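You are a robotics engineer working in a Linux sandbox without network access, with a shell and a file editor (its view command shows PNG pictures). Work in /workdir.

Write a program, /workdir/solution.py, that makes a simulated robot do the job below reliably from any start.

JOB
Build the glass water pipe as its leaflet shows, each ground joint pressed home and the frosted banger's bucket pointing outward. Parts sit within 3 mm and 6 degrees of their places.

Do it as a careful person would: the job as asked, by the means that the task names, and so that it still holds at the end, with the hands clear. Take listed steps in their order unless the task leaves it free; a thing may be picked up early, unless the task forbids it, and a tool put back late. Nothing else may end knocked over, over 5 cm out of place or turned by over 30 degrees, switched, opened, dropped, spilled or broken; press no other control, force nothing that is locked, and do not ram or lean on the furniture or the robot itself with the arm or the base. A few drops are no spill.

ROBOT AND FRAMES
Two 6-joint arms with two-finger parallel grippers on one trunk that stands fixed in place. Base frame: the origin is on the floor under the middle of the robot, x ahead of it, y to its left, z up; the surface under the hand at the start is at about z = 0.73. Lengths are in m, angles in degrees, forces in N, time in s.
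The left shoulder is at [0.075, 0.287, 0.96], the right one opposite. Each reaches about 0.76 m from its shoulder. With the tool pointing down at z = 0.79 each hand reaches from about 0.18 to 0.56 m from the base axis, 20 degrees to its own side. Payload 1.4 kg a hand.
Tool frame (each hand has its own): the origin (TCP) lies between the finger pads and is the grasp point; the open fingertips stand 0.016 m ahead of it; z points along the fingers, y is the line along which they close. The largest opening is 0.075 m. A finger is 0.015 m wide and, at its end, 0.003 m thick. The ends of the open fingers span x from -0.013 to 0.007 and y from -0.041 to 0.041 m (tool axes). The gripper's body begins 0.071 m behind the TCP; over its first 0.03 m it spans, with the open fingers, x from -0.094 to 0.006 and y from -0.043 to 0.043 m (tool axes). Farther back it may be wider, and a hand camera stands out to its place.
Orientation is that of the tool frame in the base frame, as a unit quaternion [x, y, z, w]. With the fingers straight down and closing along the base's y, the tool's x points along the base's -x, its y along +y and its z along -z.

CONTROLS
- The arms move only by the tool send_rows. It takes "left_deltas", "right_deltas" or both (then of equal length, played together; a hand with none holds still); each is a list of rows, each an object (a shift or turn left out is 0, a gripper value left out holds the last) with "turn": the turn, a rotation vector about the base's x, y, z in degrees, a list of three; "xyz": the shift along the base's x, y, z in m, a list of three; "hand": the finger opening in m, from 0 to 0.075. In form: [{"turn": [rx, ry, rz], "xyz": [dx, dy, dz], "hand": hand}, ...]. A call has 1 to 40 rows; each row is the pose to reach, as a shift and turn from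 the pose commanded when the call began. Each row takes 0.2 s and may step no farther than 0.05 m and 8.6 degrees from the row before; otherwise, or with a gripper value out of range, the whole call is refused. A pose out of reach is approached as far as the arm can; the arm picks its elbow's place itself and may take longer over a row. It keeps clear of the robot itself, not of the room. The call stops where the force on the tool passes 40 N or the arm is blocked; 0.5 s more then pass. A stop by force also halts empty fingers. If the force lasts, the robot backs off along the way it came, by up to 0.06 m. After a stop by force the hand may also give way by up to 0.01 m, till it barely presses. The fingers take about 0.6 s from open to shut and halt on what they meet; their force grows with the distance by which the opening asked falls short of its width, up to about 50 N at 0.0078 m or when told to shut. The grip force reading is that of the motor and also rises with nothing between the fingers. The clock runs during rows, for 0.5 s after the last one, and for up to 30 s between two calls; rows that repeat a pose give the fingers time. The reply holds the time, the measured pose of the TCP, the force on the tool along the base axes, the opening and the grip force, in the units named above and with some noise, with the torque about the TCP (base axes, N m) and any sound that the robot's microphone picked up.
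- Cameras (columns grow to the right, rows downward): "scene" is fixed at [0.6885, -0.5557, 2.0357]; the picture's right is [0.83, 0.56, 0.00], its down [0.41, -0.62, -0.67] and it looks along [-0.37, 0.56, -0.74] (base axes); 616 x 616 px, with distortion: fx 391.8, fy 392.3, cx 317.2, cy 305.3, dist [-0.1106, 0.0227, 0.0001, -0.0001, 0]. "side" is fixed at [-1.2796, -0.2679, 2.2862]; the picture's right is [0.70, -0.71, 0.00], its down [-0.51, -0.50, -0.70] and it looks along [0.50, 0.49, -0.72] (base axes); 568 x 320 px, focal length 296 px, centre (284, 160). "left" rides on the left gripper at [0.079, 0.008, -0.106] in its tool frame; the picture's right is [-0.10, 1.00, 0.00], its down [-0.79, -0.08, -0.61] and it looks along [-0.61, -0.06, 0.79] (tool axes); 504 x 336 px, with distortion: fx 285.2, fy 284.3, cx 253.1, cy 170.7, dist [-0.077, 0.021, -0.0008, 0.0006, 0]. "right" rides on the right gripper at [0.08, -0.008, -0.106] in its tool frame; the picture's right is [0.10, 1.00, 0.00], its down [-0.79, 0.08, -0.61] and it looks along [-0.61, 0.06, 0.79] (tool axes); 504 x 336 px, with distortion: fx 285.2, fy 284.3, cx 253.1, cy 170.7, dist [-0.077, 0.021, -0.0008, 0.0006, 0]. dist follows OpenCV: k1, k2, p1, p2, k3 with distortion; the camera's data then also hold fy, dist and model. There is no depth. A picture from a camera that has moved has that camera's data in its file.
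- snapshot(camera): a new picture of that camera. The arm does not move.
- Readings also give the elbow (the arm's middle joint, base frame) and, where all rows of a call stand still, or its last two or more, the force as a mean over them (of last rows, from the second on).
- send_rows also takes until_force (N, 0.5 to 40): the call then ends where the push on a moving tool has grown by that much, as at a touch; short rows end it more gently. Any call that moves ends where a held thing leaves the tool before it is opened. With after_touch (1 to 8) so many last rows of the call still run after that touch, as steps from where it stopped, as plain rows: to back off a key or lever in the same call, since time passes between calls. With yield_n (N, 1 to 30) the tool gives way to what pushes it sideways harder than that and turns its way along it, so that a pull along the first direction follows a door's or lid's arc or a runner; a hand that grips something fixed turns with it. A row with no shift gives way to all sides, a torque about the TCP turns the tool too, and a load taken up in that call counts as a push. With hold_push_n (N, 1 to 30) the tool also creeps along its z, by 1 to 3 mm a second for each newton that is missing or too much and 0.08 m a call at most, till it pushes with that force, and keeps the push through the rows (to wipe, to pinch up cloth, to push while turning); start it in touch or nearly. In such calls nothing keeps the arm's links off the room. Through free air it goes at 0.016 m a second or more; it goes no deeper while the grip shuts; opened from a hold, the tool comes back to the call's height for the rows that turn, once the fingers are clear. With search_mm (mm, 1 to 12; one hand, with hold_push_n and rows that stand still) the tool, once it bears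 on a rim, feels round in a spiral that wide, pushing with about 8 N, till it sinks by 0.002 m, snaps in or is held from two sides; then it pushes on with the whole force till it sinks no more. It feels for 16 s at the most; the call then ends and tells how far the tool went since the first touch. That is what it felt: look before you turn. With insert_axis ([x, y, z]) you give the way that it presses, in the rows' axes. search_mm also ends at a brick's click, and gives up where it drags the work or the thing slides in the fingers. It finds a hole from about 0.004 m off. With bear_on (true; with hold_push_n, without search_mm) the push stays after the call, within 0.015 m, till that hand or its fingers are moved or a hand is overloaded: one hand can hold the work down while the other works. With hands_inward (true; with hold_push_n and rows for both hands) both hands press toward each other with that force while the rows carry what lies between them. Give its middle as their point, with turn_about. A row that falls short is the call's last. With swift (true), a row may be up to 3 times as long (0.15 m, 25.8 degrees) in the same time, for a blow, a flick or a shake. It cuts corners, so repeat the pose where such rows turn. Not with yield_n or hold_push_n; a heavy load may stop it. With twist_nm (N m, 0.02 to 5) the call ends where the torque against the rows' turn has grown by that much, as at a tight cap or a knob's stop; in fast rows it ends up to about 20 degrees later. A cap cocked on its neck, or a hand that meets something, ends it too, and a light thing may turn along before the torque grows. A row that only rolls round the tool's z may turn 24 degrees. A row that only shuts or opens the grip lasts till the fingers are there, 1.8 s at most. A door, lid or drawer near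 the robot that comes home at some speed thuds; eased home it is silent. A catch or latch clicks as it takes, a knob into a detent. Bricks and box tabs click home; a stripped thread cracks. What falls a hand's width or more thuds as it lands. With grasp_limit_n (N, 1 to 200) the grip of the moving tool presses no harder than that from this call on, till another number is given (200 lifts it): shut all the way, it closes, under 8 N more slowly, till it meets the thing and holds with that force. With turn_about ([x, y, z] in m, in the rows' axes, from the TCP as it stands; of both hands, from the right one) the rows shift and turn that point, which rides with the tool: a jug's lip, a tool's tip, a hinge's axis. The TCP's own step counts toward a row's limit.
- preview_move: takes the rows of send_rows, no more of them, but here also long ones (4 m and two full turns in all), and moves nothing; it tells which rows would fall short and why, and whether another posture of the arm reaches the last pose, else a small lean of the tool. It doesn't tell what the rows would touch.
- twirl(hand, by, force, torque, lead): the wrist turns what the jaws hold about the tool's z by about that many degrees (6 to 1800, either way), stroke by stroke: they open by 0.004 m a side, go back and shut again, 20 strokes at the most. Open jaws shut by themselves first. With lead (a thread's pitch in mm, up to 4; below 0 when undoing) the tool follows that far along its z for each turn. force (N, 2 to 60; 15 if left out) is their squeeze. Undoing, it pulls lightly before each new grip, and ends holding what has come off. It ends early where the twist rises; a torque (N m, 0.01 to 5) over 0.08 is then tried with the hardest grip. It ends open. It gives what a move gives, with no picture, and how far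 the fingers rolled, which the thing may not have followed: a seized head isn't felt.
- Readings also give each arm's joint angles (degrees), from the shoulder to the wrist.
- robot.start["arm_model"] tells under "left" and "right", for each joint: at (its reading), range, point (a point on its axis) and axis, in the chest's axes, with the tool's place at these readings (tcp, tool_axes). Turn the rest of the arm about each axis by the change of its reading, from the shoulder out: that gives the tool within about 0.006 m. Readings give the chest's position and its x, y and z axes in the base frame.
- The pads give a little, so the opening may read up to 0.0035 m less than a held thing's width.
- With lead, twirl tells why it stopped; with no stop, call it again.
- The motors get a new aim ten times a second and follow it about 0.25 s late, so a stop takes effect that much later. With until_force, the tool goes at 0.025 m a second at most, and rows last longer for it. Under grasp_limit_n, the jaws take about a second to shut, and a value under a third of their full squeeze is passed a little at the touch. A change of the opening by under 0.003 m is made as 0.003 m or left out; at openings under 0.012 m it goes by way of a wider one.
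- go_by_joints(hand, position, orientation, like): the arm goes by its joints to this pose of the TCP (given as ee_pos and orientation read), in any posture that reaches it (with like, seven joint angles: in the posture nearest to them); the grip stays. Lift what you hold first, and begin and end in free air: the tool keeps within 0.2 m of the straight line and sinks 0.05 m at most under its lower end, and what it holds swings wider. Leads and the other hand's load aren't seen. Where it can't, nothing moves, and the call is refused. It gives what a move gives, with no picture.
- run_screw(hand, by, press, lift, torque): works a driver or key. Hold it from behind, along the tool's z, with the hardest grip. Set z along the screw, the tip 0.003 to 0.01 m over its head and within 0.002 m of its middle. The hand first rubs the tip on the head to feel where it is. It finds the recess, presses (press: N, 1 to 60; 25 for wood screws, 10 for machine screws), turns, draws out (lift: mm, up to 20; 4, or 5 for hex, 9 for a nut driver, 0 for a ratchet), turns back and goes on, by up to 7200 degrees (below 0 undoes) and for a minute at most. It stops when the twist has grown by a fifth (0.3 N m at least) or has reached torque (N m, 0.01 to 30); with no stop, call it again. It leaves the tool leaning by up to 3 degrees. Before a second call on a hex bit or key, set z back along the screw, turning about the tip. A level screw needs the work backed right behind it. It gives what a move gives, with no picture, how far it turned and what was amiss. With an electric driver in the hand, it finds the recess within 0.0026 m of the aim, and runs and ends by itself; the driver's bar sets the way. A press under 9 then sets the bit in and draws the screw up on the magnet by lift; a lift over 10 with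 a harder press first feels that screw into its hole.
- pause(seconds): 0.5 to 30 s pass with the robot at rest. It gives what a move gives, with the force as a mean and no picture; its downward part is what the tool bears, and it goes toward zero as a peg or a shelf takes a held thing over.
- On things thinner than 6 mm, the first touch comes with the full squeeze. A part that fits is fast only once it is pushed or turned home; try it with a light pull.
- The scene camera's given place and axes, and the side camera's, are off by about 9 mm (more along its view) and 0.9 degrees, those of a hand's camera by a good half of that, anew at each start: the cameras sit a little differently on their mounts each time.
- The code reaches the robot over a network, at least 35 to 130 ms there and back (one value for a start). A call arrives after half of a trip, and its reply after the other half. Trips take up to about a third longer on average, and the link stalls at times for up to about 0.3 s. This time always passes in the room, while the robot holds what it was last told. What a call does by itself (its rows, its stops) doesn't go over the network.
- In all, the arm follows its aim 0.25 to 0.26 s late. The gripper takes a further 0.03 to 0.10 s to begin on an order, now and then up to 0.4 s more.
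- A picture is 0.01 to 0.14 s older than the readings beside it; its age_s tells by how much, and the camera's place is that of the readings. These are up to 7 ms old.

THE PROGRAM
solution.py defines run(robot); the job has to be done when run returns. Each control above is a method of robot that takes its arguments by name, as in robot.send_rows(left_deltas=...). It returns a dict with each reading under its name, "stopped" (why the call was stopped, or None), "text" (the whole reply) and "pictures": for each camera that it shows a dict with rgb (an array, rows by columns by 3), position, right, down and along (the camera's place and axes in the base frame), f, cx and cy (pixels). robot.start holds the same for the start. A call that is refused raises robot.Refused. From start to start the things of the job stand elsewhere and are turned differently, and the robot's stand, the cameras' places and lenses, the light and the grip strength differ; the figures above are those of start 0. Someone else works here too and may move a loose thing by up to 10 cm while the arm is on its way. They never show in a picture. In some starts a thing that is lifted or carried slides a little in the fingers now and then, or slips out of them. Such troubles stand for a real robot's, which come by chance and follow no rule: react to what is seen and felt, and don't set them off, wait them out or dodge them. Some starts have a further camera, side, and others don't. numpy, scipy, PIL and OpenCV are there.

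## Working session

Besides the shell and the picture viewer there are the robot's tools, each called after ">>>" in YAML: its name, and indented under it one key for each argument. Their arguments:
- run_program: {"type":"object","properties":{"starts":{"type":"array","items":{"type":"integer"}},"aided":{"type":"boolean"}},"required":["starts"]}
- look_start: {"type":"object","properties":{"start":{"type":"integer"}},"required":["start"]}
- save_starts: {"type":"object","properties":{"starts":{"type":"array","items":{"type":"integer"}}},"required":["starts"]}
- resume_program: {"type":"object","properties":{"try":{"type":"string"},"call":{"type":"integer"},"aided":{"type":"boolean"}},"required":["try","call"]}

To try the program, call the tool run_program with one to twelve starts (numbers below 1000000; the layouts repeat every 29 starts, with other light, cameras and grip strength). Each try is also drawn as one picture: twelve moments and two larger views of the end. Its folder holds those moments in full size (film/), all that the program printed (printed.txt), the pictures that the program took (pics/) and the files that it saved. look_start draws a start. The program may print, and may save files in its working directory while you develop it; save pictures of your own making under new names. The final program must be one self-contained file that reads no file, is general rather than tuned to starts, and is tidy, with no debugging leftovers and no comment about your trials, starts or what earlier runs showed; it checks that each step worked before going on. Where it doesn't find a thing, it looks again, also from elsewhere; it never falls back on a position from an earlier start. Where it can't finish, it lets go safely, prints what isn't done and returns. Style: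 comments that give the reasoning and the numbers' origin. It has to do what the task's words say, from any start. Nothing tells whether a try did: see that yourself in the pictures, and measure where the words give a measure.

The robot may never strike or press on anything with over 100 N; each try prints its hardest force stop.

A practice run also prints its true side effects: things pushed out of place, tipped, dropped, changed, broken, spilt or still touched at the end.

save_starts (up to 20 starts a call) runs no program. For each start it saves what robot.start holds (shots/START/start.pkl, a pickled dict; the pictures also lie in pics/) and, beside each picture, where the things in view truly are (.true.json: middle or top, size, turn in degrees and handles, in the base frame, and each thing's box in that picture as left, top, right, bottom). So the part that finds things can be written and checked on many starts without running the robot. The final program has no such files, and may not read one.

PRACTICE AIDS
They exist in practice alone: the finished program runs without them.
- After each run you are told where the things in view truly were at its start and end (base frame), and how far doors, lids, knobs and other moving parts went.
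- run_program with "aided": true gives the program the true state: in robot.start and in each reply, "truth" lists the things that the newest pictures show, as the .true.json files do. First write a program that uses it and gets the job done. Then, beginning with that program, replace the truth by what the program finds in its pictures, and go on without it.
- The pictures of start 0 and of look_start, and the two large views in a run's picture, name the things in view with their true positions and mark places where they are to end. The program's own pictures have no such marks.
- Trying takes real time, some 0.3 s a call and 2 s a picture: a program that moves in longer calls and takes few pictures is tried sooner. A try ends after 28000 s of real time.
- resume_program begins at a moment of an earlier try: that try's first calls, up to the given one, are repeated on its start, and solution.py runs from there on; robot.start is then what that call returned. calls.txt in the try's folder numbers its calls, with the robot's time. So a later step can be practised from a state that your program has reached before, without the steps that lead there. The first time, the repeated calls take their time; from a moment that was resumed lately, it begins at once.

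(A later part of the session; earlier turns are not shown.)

View /tmp/a.png

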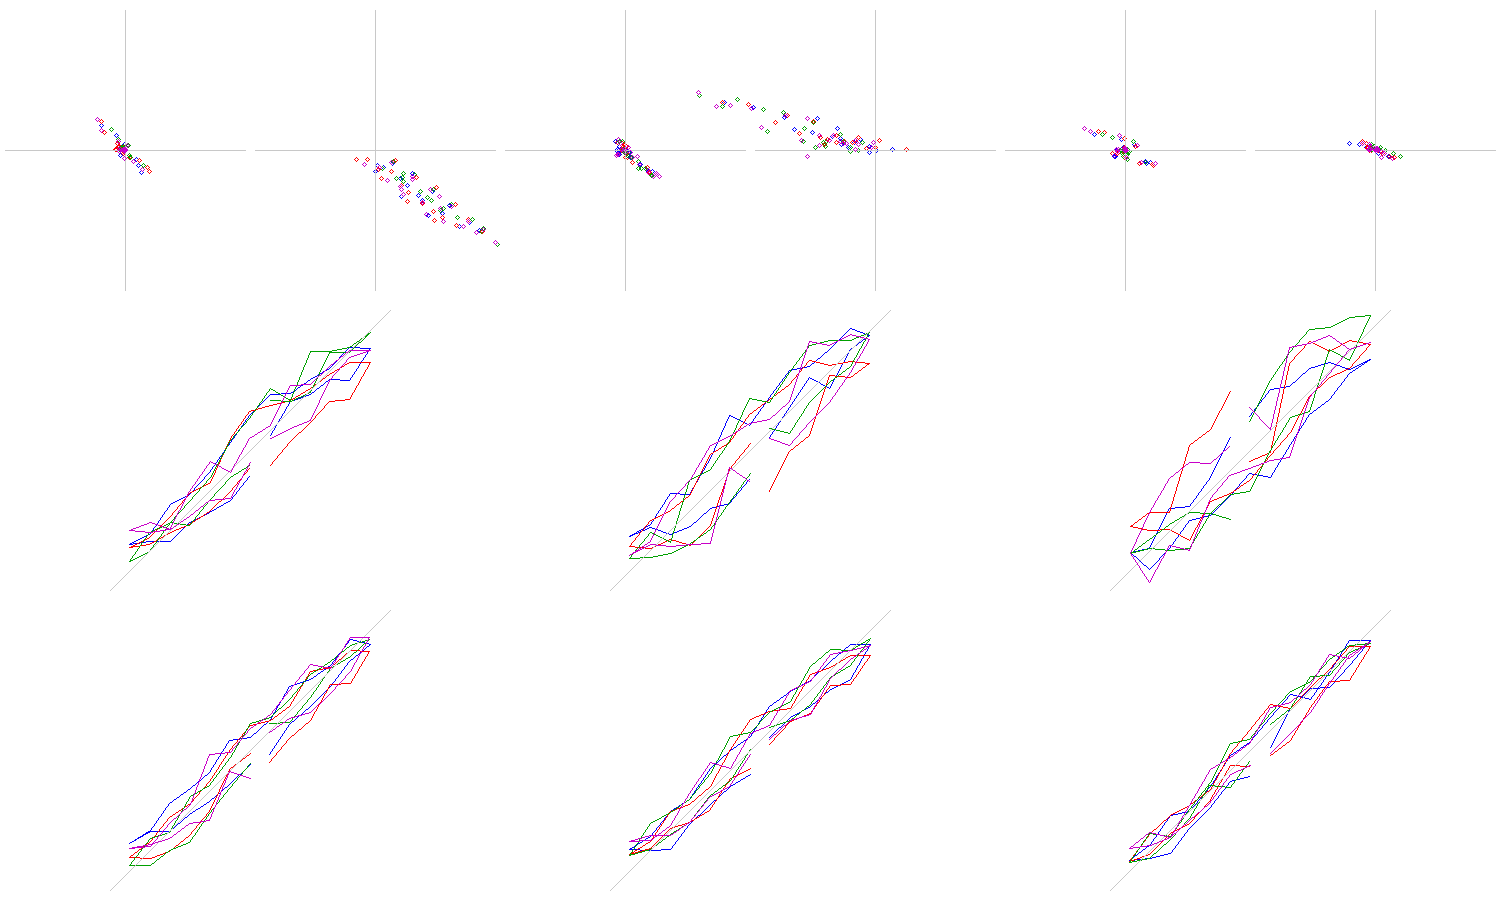

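```bash
cd /workdir; sed -i "s/print(e\['call'\],r\['clock'\].*/print(e['call'],*[r.get(k) for k in('clock','right_ee_pos','right_opening','right_contact_force','stopped')],t)/" /tmp/t.py; rm /tmp/a.png; python3 /tmp/t.py
```

```text
send_rows 298.4 [0.398, -0.1401, 0.8892] 0.0495 [-1.6, -0.6, -0.3] None []
send_rows 300.1 [0.3979, -0.1367, 0.828] 0.0495 [0.2, -0.2, 0.6] None []
snapshot None None None None None [([0.399, -0.138, 0.752], 0, -97.0)]
send_rows 301.1 [0.3989, -0.1339, 0.8192] 0.0495 [-1.9, -0.6, 1.1] None [([0.399, -0.138, 0.752], 0, -97.0)]
send_rows 301.9 [0.3987, -0.1335, 0.8194] 0.0495 [-0.2, -0.5, 0.7] None [([0.399, -0.138, 0.752], 0, -97.0)]
send_rows 302.7 [0.3983, -0.133, 0.8189] 0.0495 [-0.7, 0.0, -0.6] None [([0.399, -0.138, 0.752], 0, -97.0)]
send_rows 304.4 [0.396, -0.134, 0.7826] 0.0495 [0.1, 0.0, 0.3] None [([0.399, -0.138, 0.752], 0, -97.0)]
snapshot None None None None None [([0.399, -0.138, 0.752], 0, -97.0)]
send_rows 305.4 [0.396, -0.1342, 0.7783] 0.0495 [-0.9, -0.7, 0.2] None [([0.399, -0.138, 0.752], 0, -97.0)]
send_rows 306.2 [0.3999, -0.132, 0.7793] 0.0495 [0.5, 0.8, 0.5] None [([0.399, -0.138, 0.752], 0, -97.0)]
send_rows 307.1 [0.3991, -0.1322, 0.779] 0.0495 [-0.9, 0.0, -0.4] None [([0.399, -0.138, 0.752], 0, -97.0)]
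send_rows 308.7 [0.3988, -0.132, 0.7793] 0.0285 [-0.3, -0.2, 0.1] None [([0.4, -0.138, 0.753], 0, -96.0)]
snapshot None None None None None [([0.4, -0.138, 0.753], 0, -96.0)]
send_rows 310.8 [0.3938, -0.1354, 0.8251] 0.0 [-3.1, -0.2, -0.5] stopped in row 5 (right hand): the held thing left the tool; the commanded pose is now the measured one [([0.4, -0.139, 0.752], 0, -67.0)]
snapshot None None None None None [([0.4, -0.139, 0.752], 0, -67.0)]
send_rows 312.6 [0.3907, -0.134, 0.9896] 0.0 [-0.8, -0.4, -1.5] None [([0.4, -0.139, 0.752], 0, -67.0)]
```

View /tmp/a.png

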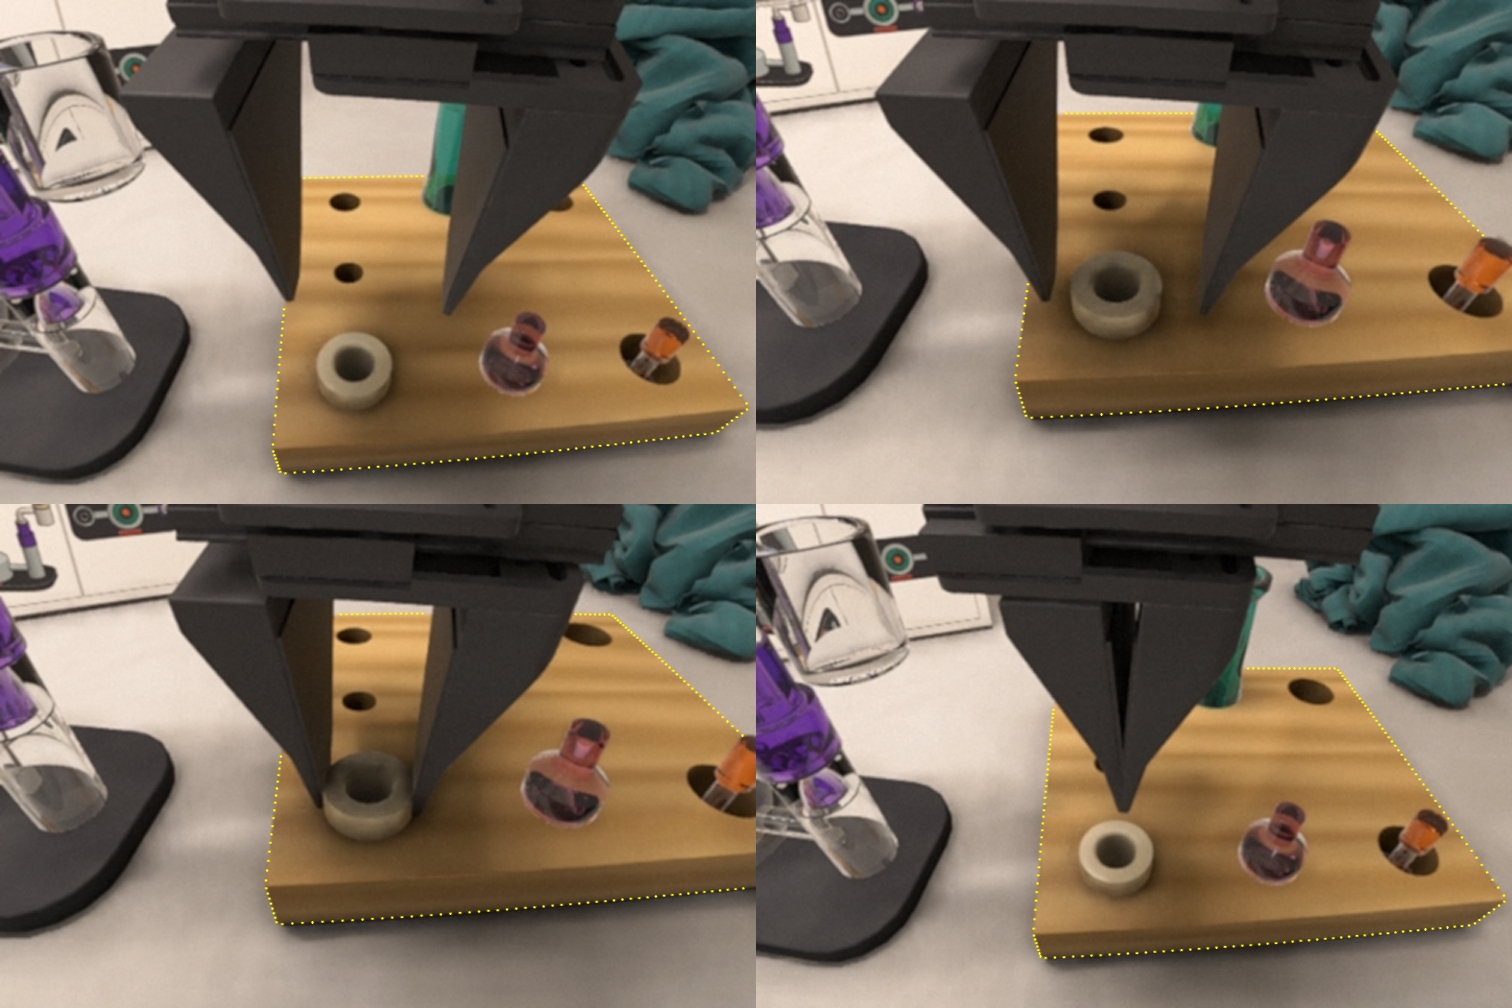

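```bash
cd /workdir; cat > /tmp/t.py <<'EOF'
from devload import *
np.set_printoptions(precision=2,suppress=True,linewidth=180)
def P(r,n): return frame(r[n+'_ee_pos'],Rotation.from_quat(r[n+'_orientation']).as_matrix())
im=np.full((1200,1500,3),255,'u1');cols=[(255,0,0),(0,0,255),(0,160,0),(200,0,200)];k=0
for p in sorted(glob.glob('runs/012_*/rec.pkl')):
  R=load(p)
  for n,s in(('left',1),('right',-1)):
    rows=[];prev=None;seg=0
    for e in R['rec']:
        if e['call']!='send_rows':continue
        r=e['r'];q=joints_for(s,P(r,n))
        if n+'_deltas' in e['args'] and prev is not None:
            if r['stopped'] or 'reach' in r['text']: break
            a=e['aim'][n];d=e['args'][n+'_deltas'][-1];a=frame(a[:3,3]+d['xyz'],turn(np.array(d['turn'])*DEG)@a[:3,:3])
            qc=joints_for(s,a);F=np.array(r.get(n+'_mean force',r[n+'_contact_force']))
            if np.linalg.norm(F)<3.5 and pf<3.5: rows.append(np.r_[(qc-q)/DEG,(q-prev)/DEG,gravity_torques(*forward(s,q)),q])
            pf=np.linalg.norm(F)
        else: pf=0
        prev=q
    O=np.array(rows);print(p,n,len(O))
    for j in range(6):
        m=abs(O[:,6+j])>.5;sg=np.sign(O[m,6+j]);g=O[m,12+j];A=np.c_[sg,np.ones(m.sum()),g-g.mean(),sg*(abs(g)-abs(g).mean())];c=np.linalg.lstsq(A,O[m,j],rcond=None)[0]
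        print('  ',j+1,m.sum(),c,'g %.1f+-%.1f'%(g.mean(),g.std()),'res %.2f'%(O[m,j]-A@c).std(),'raw %.2f'%O[m,j].std())
        x0,y0=j%3*500+250,j//3*300+150+600*(k//2)
        cv2.line(im,(x0-240,y0),(x0+240,y0),(200,200,200));cv2.line(im,(x0,y0-140),(x0,y0+140),(200,200,200))
        for a,b in zip(O[:,6+j],O[:,j]): cv2.circle(im,(int(x0+np.arcsinh(a*2)*50),int(y0-np.clip(b*100,-140,140))),2,cols[k%2])
    k+=1
cv2.imwrite('/tmp/a.png',im)
EOF
python3 /tmp/t.py
```

```text
runs/012_start17/rec.pkl left 146
   1 17 [0.17 0.1  0.   0.  ] g 0.0+-0.0 res 0.24 raw 0.27
   2 68 [ 0.35 -0.09 -0.02  0.  ] g 7.7+-2.2 res 0.30 raw 0.46
   3 96 [ 0.25  0.24 -0.23  0.19] g 5.1+-0.5 res 0.50 raw 0.57
   4 97 [ 0.24  0.01  0.63 -0.12] g 0.3+-0.1 res 0.36 raw 0.43
   5 16 [ 0.53 -0.59 34.73 27.19] g -0.0+-0.0 res 0.11 raw 0.17
   6 19 [   0.19   -0.21 1032.95 1594.98] g -0.0+-0.0 res 0.17 raw 0.27
runs/012_start17/rec.pkl right 40
   1 4 [ 0.05 -0.15  0.    0.  ] g 0.0+-0.0 res 0.14 raw 0.15
   2 17 [ 0.45  0.09 -0.08 -0.05] g 8.8+-1.7 res 0.18 raw 0.49
   3 23 [ 0.42 -0.2   0.01  0.4 ] g 5.2+-0.3 res 0.20 raw 0.45
   4 27 [ 0.28  0.05  0.28 -0.2 ] g 0.3+-0.1 res 0.26 raw 0.36
   5 5 [ 0.13 -0.23  4.73 15.2 ] g -0.0+-0.0 res 0.17 raw 0.26
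   6 4 [  0.13   0.03  93.65 -93.65] g -0.0+-0.0 res 0.10 raw 0.14
runs/012_start3/rec.pkl left 55
   1 5 [ 0.01 -0.28  0.    0.  ] g 0.0+-0.0 res 0.15 raw 0.15
   2 22 [ 0.4  -0.03  0.03  0.05] g 9.1+-2.1 res 0.23 raw 0.49
   3 35 [ 0.22  0.26  0.69 -0.26] g 5.2+-0.3 res 0.57 raw 0.63
   4 34 [ 0.05 -0.27 -3.29 -3.7 ] g 0.4+-0.1 res 0.36 raw 0.41
   5 4 [-0.07 -0.17  5.44 -5.44] g -0.0+-0.0 res 0.10 raw 0.18
   6 5 [  -0.22   -0.1  1734.01 -905.73] g 0.0+-0.0 res 0.12 raw 0.21
runs/012_start3/rec.pkl right 29
   1 4 [ 0.4  -0.37  0.    0.  ] g 0.0+-0.0 res 0.08 raw 0.36
   2 13 [ 0.66 -0.12 -0.07 -0.01] g 9.6+-2.2 res 0.17 raw 0.68
   3 20 [ 0.19  0.08  0.29 -0.19] g 5.2+-0.3 res 0.61 raw 0.63
   4 20 [ 0.2  -0.06  1.03 -0.4 ] g 0.4+-0.1 res 0.45 raw 0.50
   5 4 [-0.1  -0.32 -4.8  14.44] g -0.0+-0.0 res 0.00 raw 0.38
   6 4 [    0.14    -0.25 -1047.61   944.23] g 0.0+-0.0 res 0.00 raw 0.28
```

View /tmp/a.png

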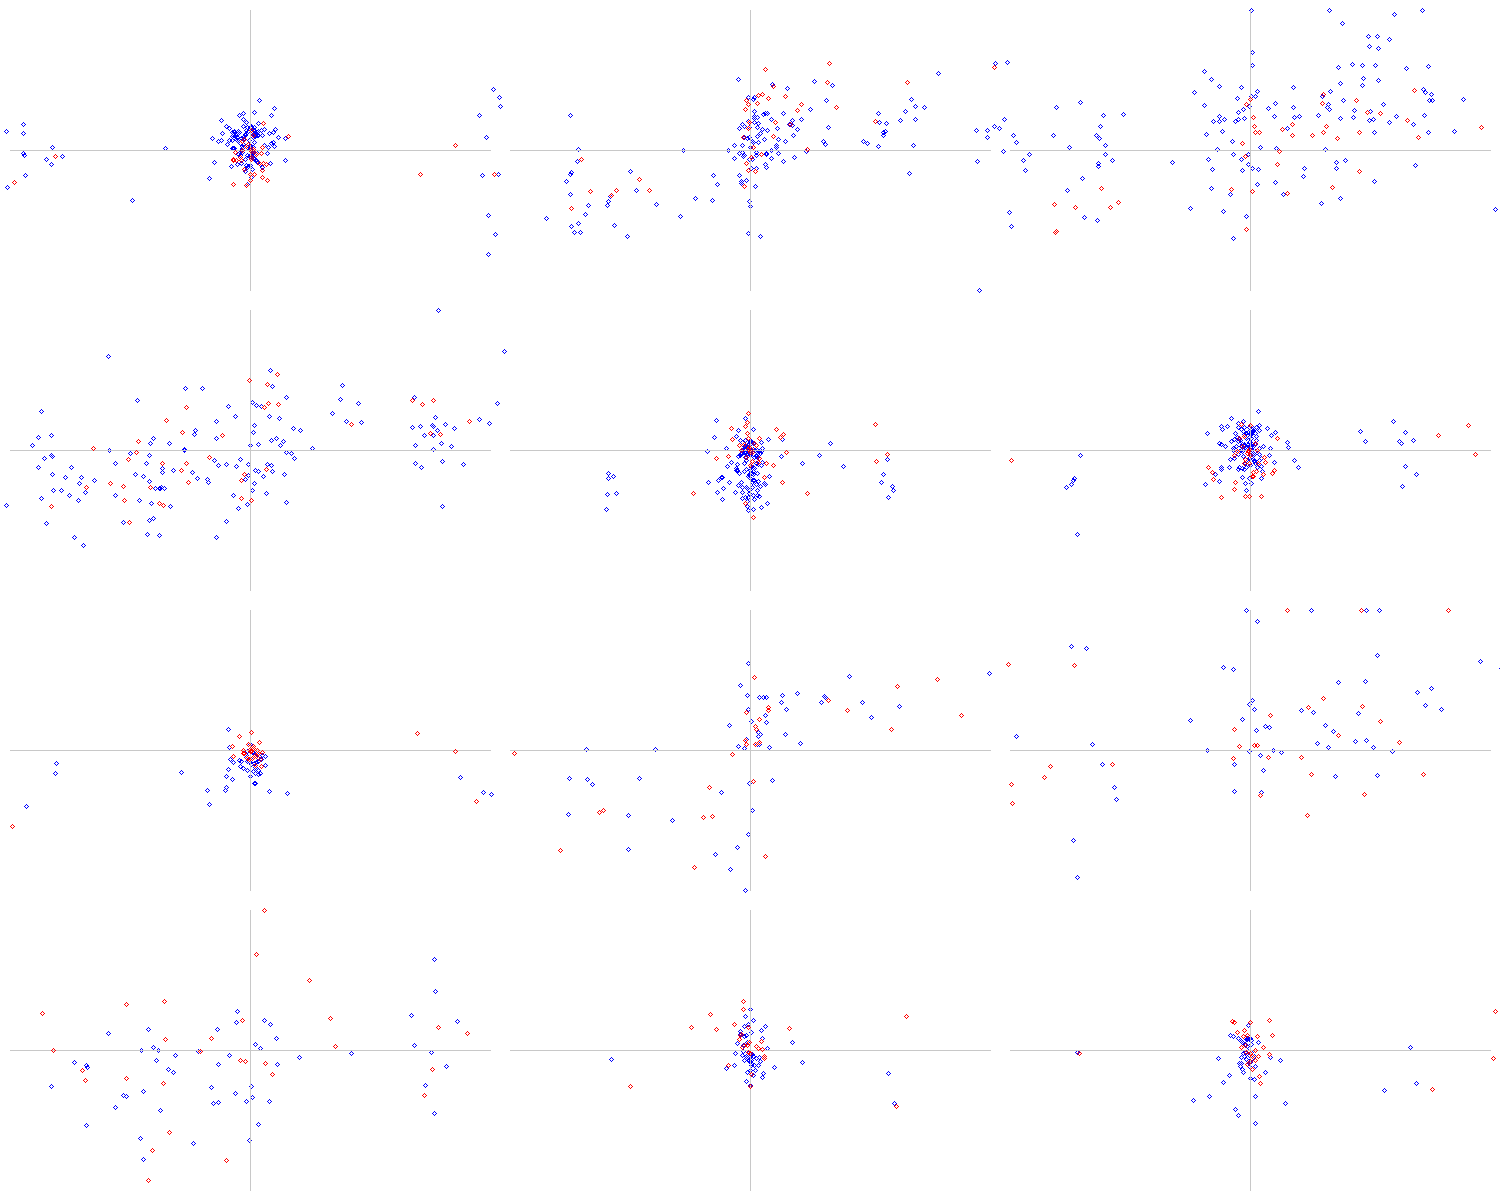

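```bash
cd /workdir; cat > /tmp/t.py <<'EOF'
from devload import *
np.set_printoptions(precision=2,suppress=True,linewidth=180)
def P(r,n): return frame(r[n+'_ee_pos'],Rotation.from_quat(r[n+'_orientation']).as_matrix())
for p in sorted(glob.glob('runs/012_*/rec.pkl'))+glob.glob('runs/009_*/rec.pkl'):
  R=load(p);E=R['rec']
  for n,s in(('left',1),('right',-1)):
    rows=[];prev=None;st=np.zeros(6);pf=0
    for i,e in enumerate(E[:-1]):
        if e['call']=='send_rows':
            q=joints_for(s,P(e['r'],n));pf=np.linalg.norm(e['r'].get(n+'_mean force',e['r'][n+'_contact_force']))
            if prev is not None: st=np.clip(st+(q-prev)/(.2*DEG),-1,1)
            prev=q
        elif e['args'].get('camera')==n and pf<4 and i>12 and not e['tag'].startswith(('show','own')):
            er=E[i+1]['before']['arms'][s]['errors'];rows.append(np.r_[er[18:]/DEG,st])
    O=np.array(rows);print(p,n,len(O),'sd',O[:,:6].std(0),'slope',np.array([np.polyfit(O[:,6+j],O[:,j],1)[0] for j in range(6)]),'corr',np.array([np.corrcoef(O[:,6+j],O[:,j])[0,1] for j in range(6)]))
    er=R['end']['arms'][s]['errors'];print('     mount',er[:3]*1e3,er[3:6]/DEG,'zero',er[6:12]/DEG,'give',er[12:18]/DEG)
EOF
python3 /tmp/t.py
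```

```text
runs/012_start17/rec.pkl left 52 sd [0.18 0.04 0.02 0.05 0.12 0.08] slope [-0.    0.   -0.    0.01  0.01  0.01] corr [-0.    0.02 -0.15  0.14  0.04  0.05]
     mount [ 4.67 -2.23 -0.54] [-0.77  0.35 -0.17] zero [ 0.5  -2.03  1.23 -1.65  0.38 -0.99] give [-0.    0.12  0.04  0.4   0.67  0.  ]
runs/012_start17/rec.pkl right 56 sd [0.08 0.04 0.02 0.04 0.12 0.08] slope [-0.08 -0.02 -0.01 -0.   -0.02 -0.02] corr [-0.63 -0.42 -0.26 -0.03 -0.15 -0.22]
     mount [3.56 4.82 4.08] [-0.21  0.19  0.05] zero [ 0.69 -0.24 -0.39  0.09  1.98 -0.22] give [ 0.    0.04  0.06  0.32  0.72 -0.  ]
runs/012_start3/rec.pkl left 26 sd [0.11 0.03 0.06 0.13 0.05 0.12] slope [-0.05 -0.03 -0.01 -0.02  0.01 -0.06] corr [-0.24 -0.7  -0.14 -0.14  0.07 -0.31]
     mount [-0.89 -5.48 -2.84] [ 0.16  0.25 -0.14] zero [-1.71  1.41 -1.54  1.89 -2.35  3.53] give [-0.   -0.03  0.06  0.54  0.73  0.  ]
runs/012_start3/rec.pkl right 31 sd [0.12 0.1  0.06 0.11 0.29 0.13] slope [-0.09 -0.05 -0.02 -0.01 -0.03 -0.03] corr [-0.42 -0.46 -0.26 -0.11 -0.09 -0.16]
     mount [-1.01  5.06 -1.72] [-0.19 -0.5  -0.1 ] zero [-1.06  1.92 -2.33  2.33 -1.09  1.81] give [-0.   -0.01  0.05  0.89 -0.02 -0.  ]
runs/009_start10/rec.pkl left 38 sd [0.09 0.03 0.03 0.05 0.14 0.08] slope [-0.1  -0.01 -0.    0.   -0.01  0.03] corr [-0.88 -0.41 -0.05  0.06 -0.07  0.28]
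     mount [-1.74 -3.22  5.05] [-0.1  -0.29 -0.15] zero [-0.85 -0.62  0.52 -0.26 -1.69  0.19] give [ 0.    0.06 -0.03 -0.13  0.73 -0.  ]
runs/009_start10/rec.pkl right 32 sd [0.11 0.04 0.02 0.05 0.13 0.12] slope [-0.09 -0.03 -0.01 -0.01 -0.02  0.01] corr [-0.57 -0.65 -0.26 -0.18 -0.14  0.07]
     mount [-3.25 -0.28  2.61] [-0.03  0.19 -0.22] zero [-0.05  1.99 -1.83  2.25  0.67 -0.95] give [-0.   -0.05  0.01  0.17  0.27  0.  ]
```

```bash
cd /workdir; cat > e9.py <<'EOF'
B=np.array([.15,.42,.3,.25,.15,.12])*DEG
def main(robot):
    w=World();H=Hands(robot,w);robot.world=w;robot.hands=H;A=list(w.arms.values());rng=np.random.default_rng(0)
    res={}
    for x,y,z,p in((.42,.1,.93,12),(.52,.1,.98,40)):
      for meth in('plain','ff','d1','d2','d3.5','ffd'):
        H.play({a:H.steps(a,[frame((x,y*a.side,z+.04),tool_axes(-.4*a.side,p*DEG))]) for a in A},{a:0.03 for a in A})
        sense={a:np.zeros(6) for a in A};T0={a:a.read for a in A};q_prev={a:a.q for a in A}
        for k in range(13):
            dz=[-.01,-.016,-.02,-.03,0][k%5];rows={};goal={}
            for a in A:
                goal[a]=shifted(T0[a],(*rng.normal(0,.0013,2),dz));qg=joints_for(a.side,goal[a]);c=joints_for(a.side,H.aim[a]);dq=qg-a.q
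                if meth.startswith('ff'):
                    s=np.where(abs(dq)>.03*DEG,np.sign(dq),sense[a]);c1=c+dq+B*(s-sense[a])
                else: c1=c+dq
                qs=[c+(c1-c)*f for f in(.34,.67,1)]
                if meth[0]=='d':
                    amp=float(meth[1:]);qs+=[c1+B*amp*f for f in(1,-1,.7,-.5,0)]
                elif meth=='ffd': qs+=[c1+B*(s*.7),c1,c1]
                else: qs+=[c1]
                rows[a]=[forward(a.side,q)[0] for q in qs]
            H.play(rows)
            for a in A:
                sense[a]=np.clip(sense[a]+(a.q-q_prev[a])/(.1*DEG),-1,1);q_prev[a]=a.q
                if k: res.setdefault((p,meth),[]).append((a.read-goal[a])[:3,3]*1e3)
    for k,v in res.items():
        v=np.array(v);print(k,'rms',np.sqrt((v**2).mean(0)).round(2),'mean',v.mean(0).round(2),'max xy %.1f'%np.hypot(*v[:,:2].T).max())
EOF
./mk.sh devsetup.py e9.py
```

```text
(no output)
```

>>> run_program:
  starts: [2]

```text
start 2: the program ran to its end; ended at 317 s after 168 calls; force stops 0; side effects: none; picture: runs/013_start2/film.png
truly, at the start (base frame, m): honeycomb diffuser middle [0.443, 0.205, 0.757], turned -108.0 degrees; honeycomb diffuser middle [0.483, -0.364, 0.757], turned -95.0 degrees; long downstem middle [0.561, 0.168, 0.774], turned -108.0 degrees; reclaim catcher middle [0.619, -0.24, 0.771], turned -95.0 degrees; blue chamber middle [0.606, -0.375, 0.778], turned -95.0 degrees; small ash catcher middle [0.582, 0.233, 0.777], turned -108.0 degrees; frosted banger middle [0.555, -0.259, 0.765], turned -95.0 degrees; short downstem middle [0.502, 0.187, 0.766], turned -108.0 degrees; green chamber middle [0.602, 0.298, 0.778], turned -108.0 degrees; round bowl middle [0.523, 0.252, 0.762], turned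 -107.0 degrees; straight mouthpiece middle [0.612, -0.308, 0.787], turned -95.0 degrees; first bamboo rack middle [0.523, 0.252, 0.744], turned -108.0 degrees; second bamboo rack middle [0.551, -0.302, 0.744], turned -95.0 degrees
truly, at the end (base frame, m): honeycomb diffuser middle [0.443, 0.205, 0.757], turned -108.0 degrees; long downstem middle [0.561, 0.168, 0.774], turned -108.0 degrees; reclaim catcher middle [0.619, -0.24, 0.771], turned -95.0 degrees; blue chamber middle [0.606, -0.375, 0.778], turned -95.0 degrees; small ash catcher middle [0.582, 0.233, 0.777], turned -108.0 degrees; frosted banger middle [0.555, -0.259, 0.765], turned -95.0 degrees; short downstem middle [0.502, 0.187, 0.766], turned -108.0 degrees; green chamber middle [0.602, 0.298, 0.778], turned -108.0 degrees; round bowl middle [0.523, 0.252, 0.762], turned -107.0 degrees; straight mouthpiece middle [0.612, -0.308, 0.787], turned -95.0 degrees; pipe base middle [0.548, -0.03, 0.772], turned -90.0 degrees; first bamboo rack middle [0.523, 0.252, 0.744], turned -108.0 degrees; second bamboo rack middle [0.551, -0.302, 0.744], turned -95.0 degrees; pipe leaflet middle [0.817, -0.06, 0.863], turned -96.0 degrees
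(12, 'plain') rms [0.73 0.76 2.01] mean [-0.12 -0.06 -0.09] max xy 2.2
(12, 'ff') rms [0.85 0.74 1.89] mean [ 0.05  0.1  -0.27] max xy 2.7
(12, 'd1') rms [0.76 0.61 1.69] mean [ 0.01 -0.02  0.05] max xy 2.2
(12, 'd2') rms [0.68 0.93 1.14] mean [-0.09  0.02  0.01] max xy 2.3
(12, 'd3.5') rms [1.   1.31 1.2 ] mean [0.18 0.01 0.03] max xy 3.1
(12, 'ffd') rms [0.67 0.74 3.05] mean [-0.01  0.13 -0.04] max xy 2.3
(40, 'plain') rms [0.74 0.62 2.18] mean [ 0.   -0.06 -0.09] max xy 1.9
(40, 'ff') rms [0.67 1.02 2.42] mean [ 0.    0.03 -0.16] max xy 2.3
(40, 'd1') rms [0.78 1.27 1.66] mean [0.06 0.02 0.06] max xy 3.2
(40, 'd2') rms [0.8  0.93 1.26] mean [ 0.03 -0.15 -0.08] max xy 2.2
(40, 'd3.5') rms [1.01 1.03 1.42] mean [-0.    0.01  0.  ] max xy 2.7
(40, 'ffd') rms [1.04 0.82 3.09] mean [ 0.16 -0.17  0.16] max xy 2.3
```

```bash
cd /workdir; cat > /tmp/t.py <<'EOF'
from devload import *
np.set_printoptions(precision=3,suppress=True,linewidth=180)
def P(r,n): return frame(r[n+'_ee_pos'],Rotation.from_quat(r[n+'_orientation']).as_matrix())
L={}
for p in sorted(glob.glob('runs/01*/rec.pkl')):
  R=load(p)
  for e in R['rec']:
    r=e['r'];T={t['name']:t for t in r.get('truth') or []}
    if 'pipe leaflet' in T and 'pipe base' in T and p not in L: L[p]=1;t=T['pipe leaflet'];print(p,np.array(t['centre'])-T['pipe base']['centre'],t['size'],t['yaw'],t['tilt'],t['foot_top_z'])
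    for l in r['text'].split('\n'):
        if 'out of reach' in l or 'leant' in l:
            n='left' if 'left' in l[:12] else 'right';T=P(r,n)
            print('  ',l[:5],l[l.find('('):][:110],T[:3,3],'pitch %.0f yaw %.0f'%(np.arccos(-T[2,2])/DEG,heading(T[:3,2])/DEG),np.round(r[n+'_joint angles']).astype(int)[[0,1,3,4,5,6]],'cam',carry(T,(.085,0,-.114)))
names=set()
for s in range(29):
    import json
    for f in glob.glob('shots/%d/**/*.true.json'%s,recursive=True):
        J=json.load(open(f));J=J if isinstance(J,list) else J.get('things',J)
        for t in J:
            names.add(t['name'])
            if 'leaflet' in t['name']: print(s,t['centre'],t['size'],t['yaw'])
print(names)
EOF
python3 /tmp/t.py | head -60
```

```text
runs/010_start10/rec.pkl [ 0.278 -0.025  0.091] [0.42, 0.193, 0.265] -90.0 0 [0.73, 0.995]
   right (row 1: the arm can't take that pose from this posture; short by 0.0 m and 4.0 degrees) [ 0.494 -0.082  0.772] pitch 35 yaw 19 [ 28  41 104   1  95   9] cam [ 0.365 -0.124  0.817]
   left  (row 4: the arm would meet the robot's body; short by 0.011 m and 3.0 degrees) [0.297 0.144 0.794] pitch 30 yaw -28 [ 34   6 150  -6  93   6] cam [0.182 0.205 0.85 ]
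   left  (row 1: the arm would meet the robot's body; short by 0.031 m and 6.0 degrees) [0.297 0.144 0.794] pitch 30 yaw -28 [ 34   6 150  -6  93   6] cam [0.182 0.205 0.85 ]
   right (row 5: the arm would meet the robot's body; short by 0.04 m and 0.0 degrees) [ 0.318 -0.203  0.854] pitch 47 yaw -8 [ 34 -13 157  -2 119  31] cam [ 0.178 -0.183  0.869]
   right (row 1: the arm would meet the robot's body; short by 0.018 m and 3.0 degrees) [ 0.318 -0.202  0.853] pitch 47 yaw -8 [ 34 -13 157  -2 119  31] cam [ 0.177 -0.183  0.869]
   right (row 1: the arm would meet the robot's body; short by 0.017 m and 3.0 degrees) [ 0.318 -0.202  0.853] pitch 47 yaw -8 [ 34 -13 157  -2 119  31] cam [ 0.177 -0.183  0.868]
   right (row 1: the arm would meet the robot's body; short by 0.017 m and 3.0 degrees) [ 0.318 -0.202  0.853] pitch 47 yaw -8 [ 34 -13 157  -2 119  31] cam [ 0.177 -0.183  0.868]
   right (row 8: the arm would meet the robot's body; short by 0.009 m and 2.0 degrees) [ 0.268 -0.283  0.888] pitch 29 yaw -21 [ 13 -26 147  35 105  20] cam [ 0.143 -0.252  0.949]
   right (row 5: the arm would meet the robot's body; short by 0.007 m and 1.0 degrees) [ 0.306 -0.224  0.834] pitch 39 yaw -11 [ 28 -11 156   2 113  29] cam [ 0.17  -0.201  0.868]
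   right (row 1: the arm would meet the robot's body; short by 0.018 m and 3.0 degrees) [ 0.306 -0.223  0.834] pitch 39 yaw -11 [ 28 -11 156   2 113  29] cam [ 0.17  -0.2    0.868]
   right (row 1: the arm would meet the robot's body; short by 0.017 m and 3.0 degrees) [ 0.306 -0.223  0.834] pitch 39 yaw -11 [ 28 -11 156   2 113  29] cam [ 0.17  -0.2    0.868]
   right (row 20: joint 4 at its end (1 is at the shoulder); short by 0.01 m and 2.0 degrees) [ 0.208 -0.395  1.032] pitch 12 yaw -110 [-20 -11 104  88 102  -6] cam [ 0.134 -0.352  1.146]
   right (row 1: joint 4 at its end (1 is at the shoulder); short by 0.035 m and 7.0 degrees) [ 0.206 -0.398  1.032] pitch 12 yaw -112 [-21 -11 104  88 102  -6] cam [ 0.133 -0.355  1.146]
   right (row 16: joint 4 at its end (1 is at the shoulder); short by 0.012 m and 3.0 degrees) [ 0.039 -0.588  1.034] pitch 48 yaw -172 [-68  17  90  88 136 -12] cam [ 0.083 -0.51   1.144]
   the r N [ 0.039 -0.588  1.034] pitch 48 yaw -172 [-68  17  90  88 136 -12] cam [ 0.083 -0.51   1.144]
runs/010_start27/rec.pkl [ 0.323 -0.129  0.091] [0.42, 0.193, 0.265] -81.0 0 [0.73, 0.995]
   left  (row 6: the arm would meet the robot's body; short by 0.039 m and 0.0 degrees) [0.322 0.21  0.851] pitch 48 yaw 17 [ 35  -9 153   1 126  34] cam [0.184 0.179 0.865]
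   left  (row 3: the arm would meet the robot's body; short by 0.006 m and 2.0 degrees) [0.325 0.204 0.807] pitch 50 yaw 16 [ 37   4 158 -18 128  34] cam [0.186 0.174 0.815]
   left  (row 7: the arm would meet the robot's body; short by 0.011 m and 1.0 degrees) [0.322 0.2   0.837] pitch 49 yaw 16 [ 38  -4 155  -5 128  34] cam [0.183 0.172 0.847]
   left  (row 1: the arm would meet the robot's body; short by 0.037 m and 2.0 degrees) [0.322 0.2   0.837] pitch 49 yaw 16 [ 38  -4 155  -5 128  34] cam [0.183 0.172 0.847]
runs/010_start3/rec.pkl [0.282 0.083 0.091] [0.42, 0.193, 0.265] -80.0 0 [0.73, 0.995]
runs/012_start17/rec.pkl [ 0.269 -0.01   0.091] [0.42, 0.193, 0.265] -71.0 0 [0.73, 0.995]
runs/012_start3/rec.pkl [0.282 0.083 0.091] [0.42, 0.193, 0.265] -80.0 0 [0.73, 0.995]
{'banger liner', 'first bamboo rack', 'round bowl', 'small ash catcher', 'reclaim catcher', 'long downstem', 'green chamber', 'teal t-shirt', 'bubble cap', 'short downstem', 'second bamboo rack', 'pipe base', 'honeycomb diffuser', 'straight mouthpiece', 'frosted banger', 'bowl lid', 'blue chamber'}
```

```bash
cd /workdir; ls; wc -l src/*.py *.py; cat mk.sh
```

```text
classic.py
devlib.py
devload.py
devrec.py
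devsetup.py
devtruth.py
e1.py
e2.py
e3.py
e4.py
e5.py
e6.py
e7.py
e8.py
e9.py
fing.pkl
geo0.py
kin.py
kin0.py
mk.sh
mont.py
pics
py
runs
s10.pkl
shots
show_truth.py
solution.py
src
start0
t1.py
t2.py
t3.py
t4.py
t5.py
t6.py
t7.py
     6 src/00_head.py
    95 src/10_math.py
    57 src/20_kin.py
   125 src/30_solids.py
    47 src/40_kit.py
   309 src/50_world.py
    84 src/60_motion.py
    21 classic.py
    21 devlib.py
    30 devload.py
    30 devrec.py
    17 devsetup.py
    33 devtruth.py
    12 e1.py
    16 e2.py
    14 e3.py
    15 e4.py
    56 e5.py
    83 e6.py
    22 e7.py
    96 e8.py
    27 e9.py
    44 geo0.py
    50 kin.py
    19 kin0.py
    14 mont.py
    13 show_truth.py
   818 solution.py
    16 t1.py
    66 t2.py
    31 t3.py
    31 t4.py
    57 t5.py
    61 t6.py
    16 t7.py
  2452 total
#!/bin/bash
# development build: library + recorder + a script
cat src/[0-6]*.py classic.py devrec.py "$@" > solution.py; python3 -c "import ast;ast.parse(open('solution.py').read())"
```

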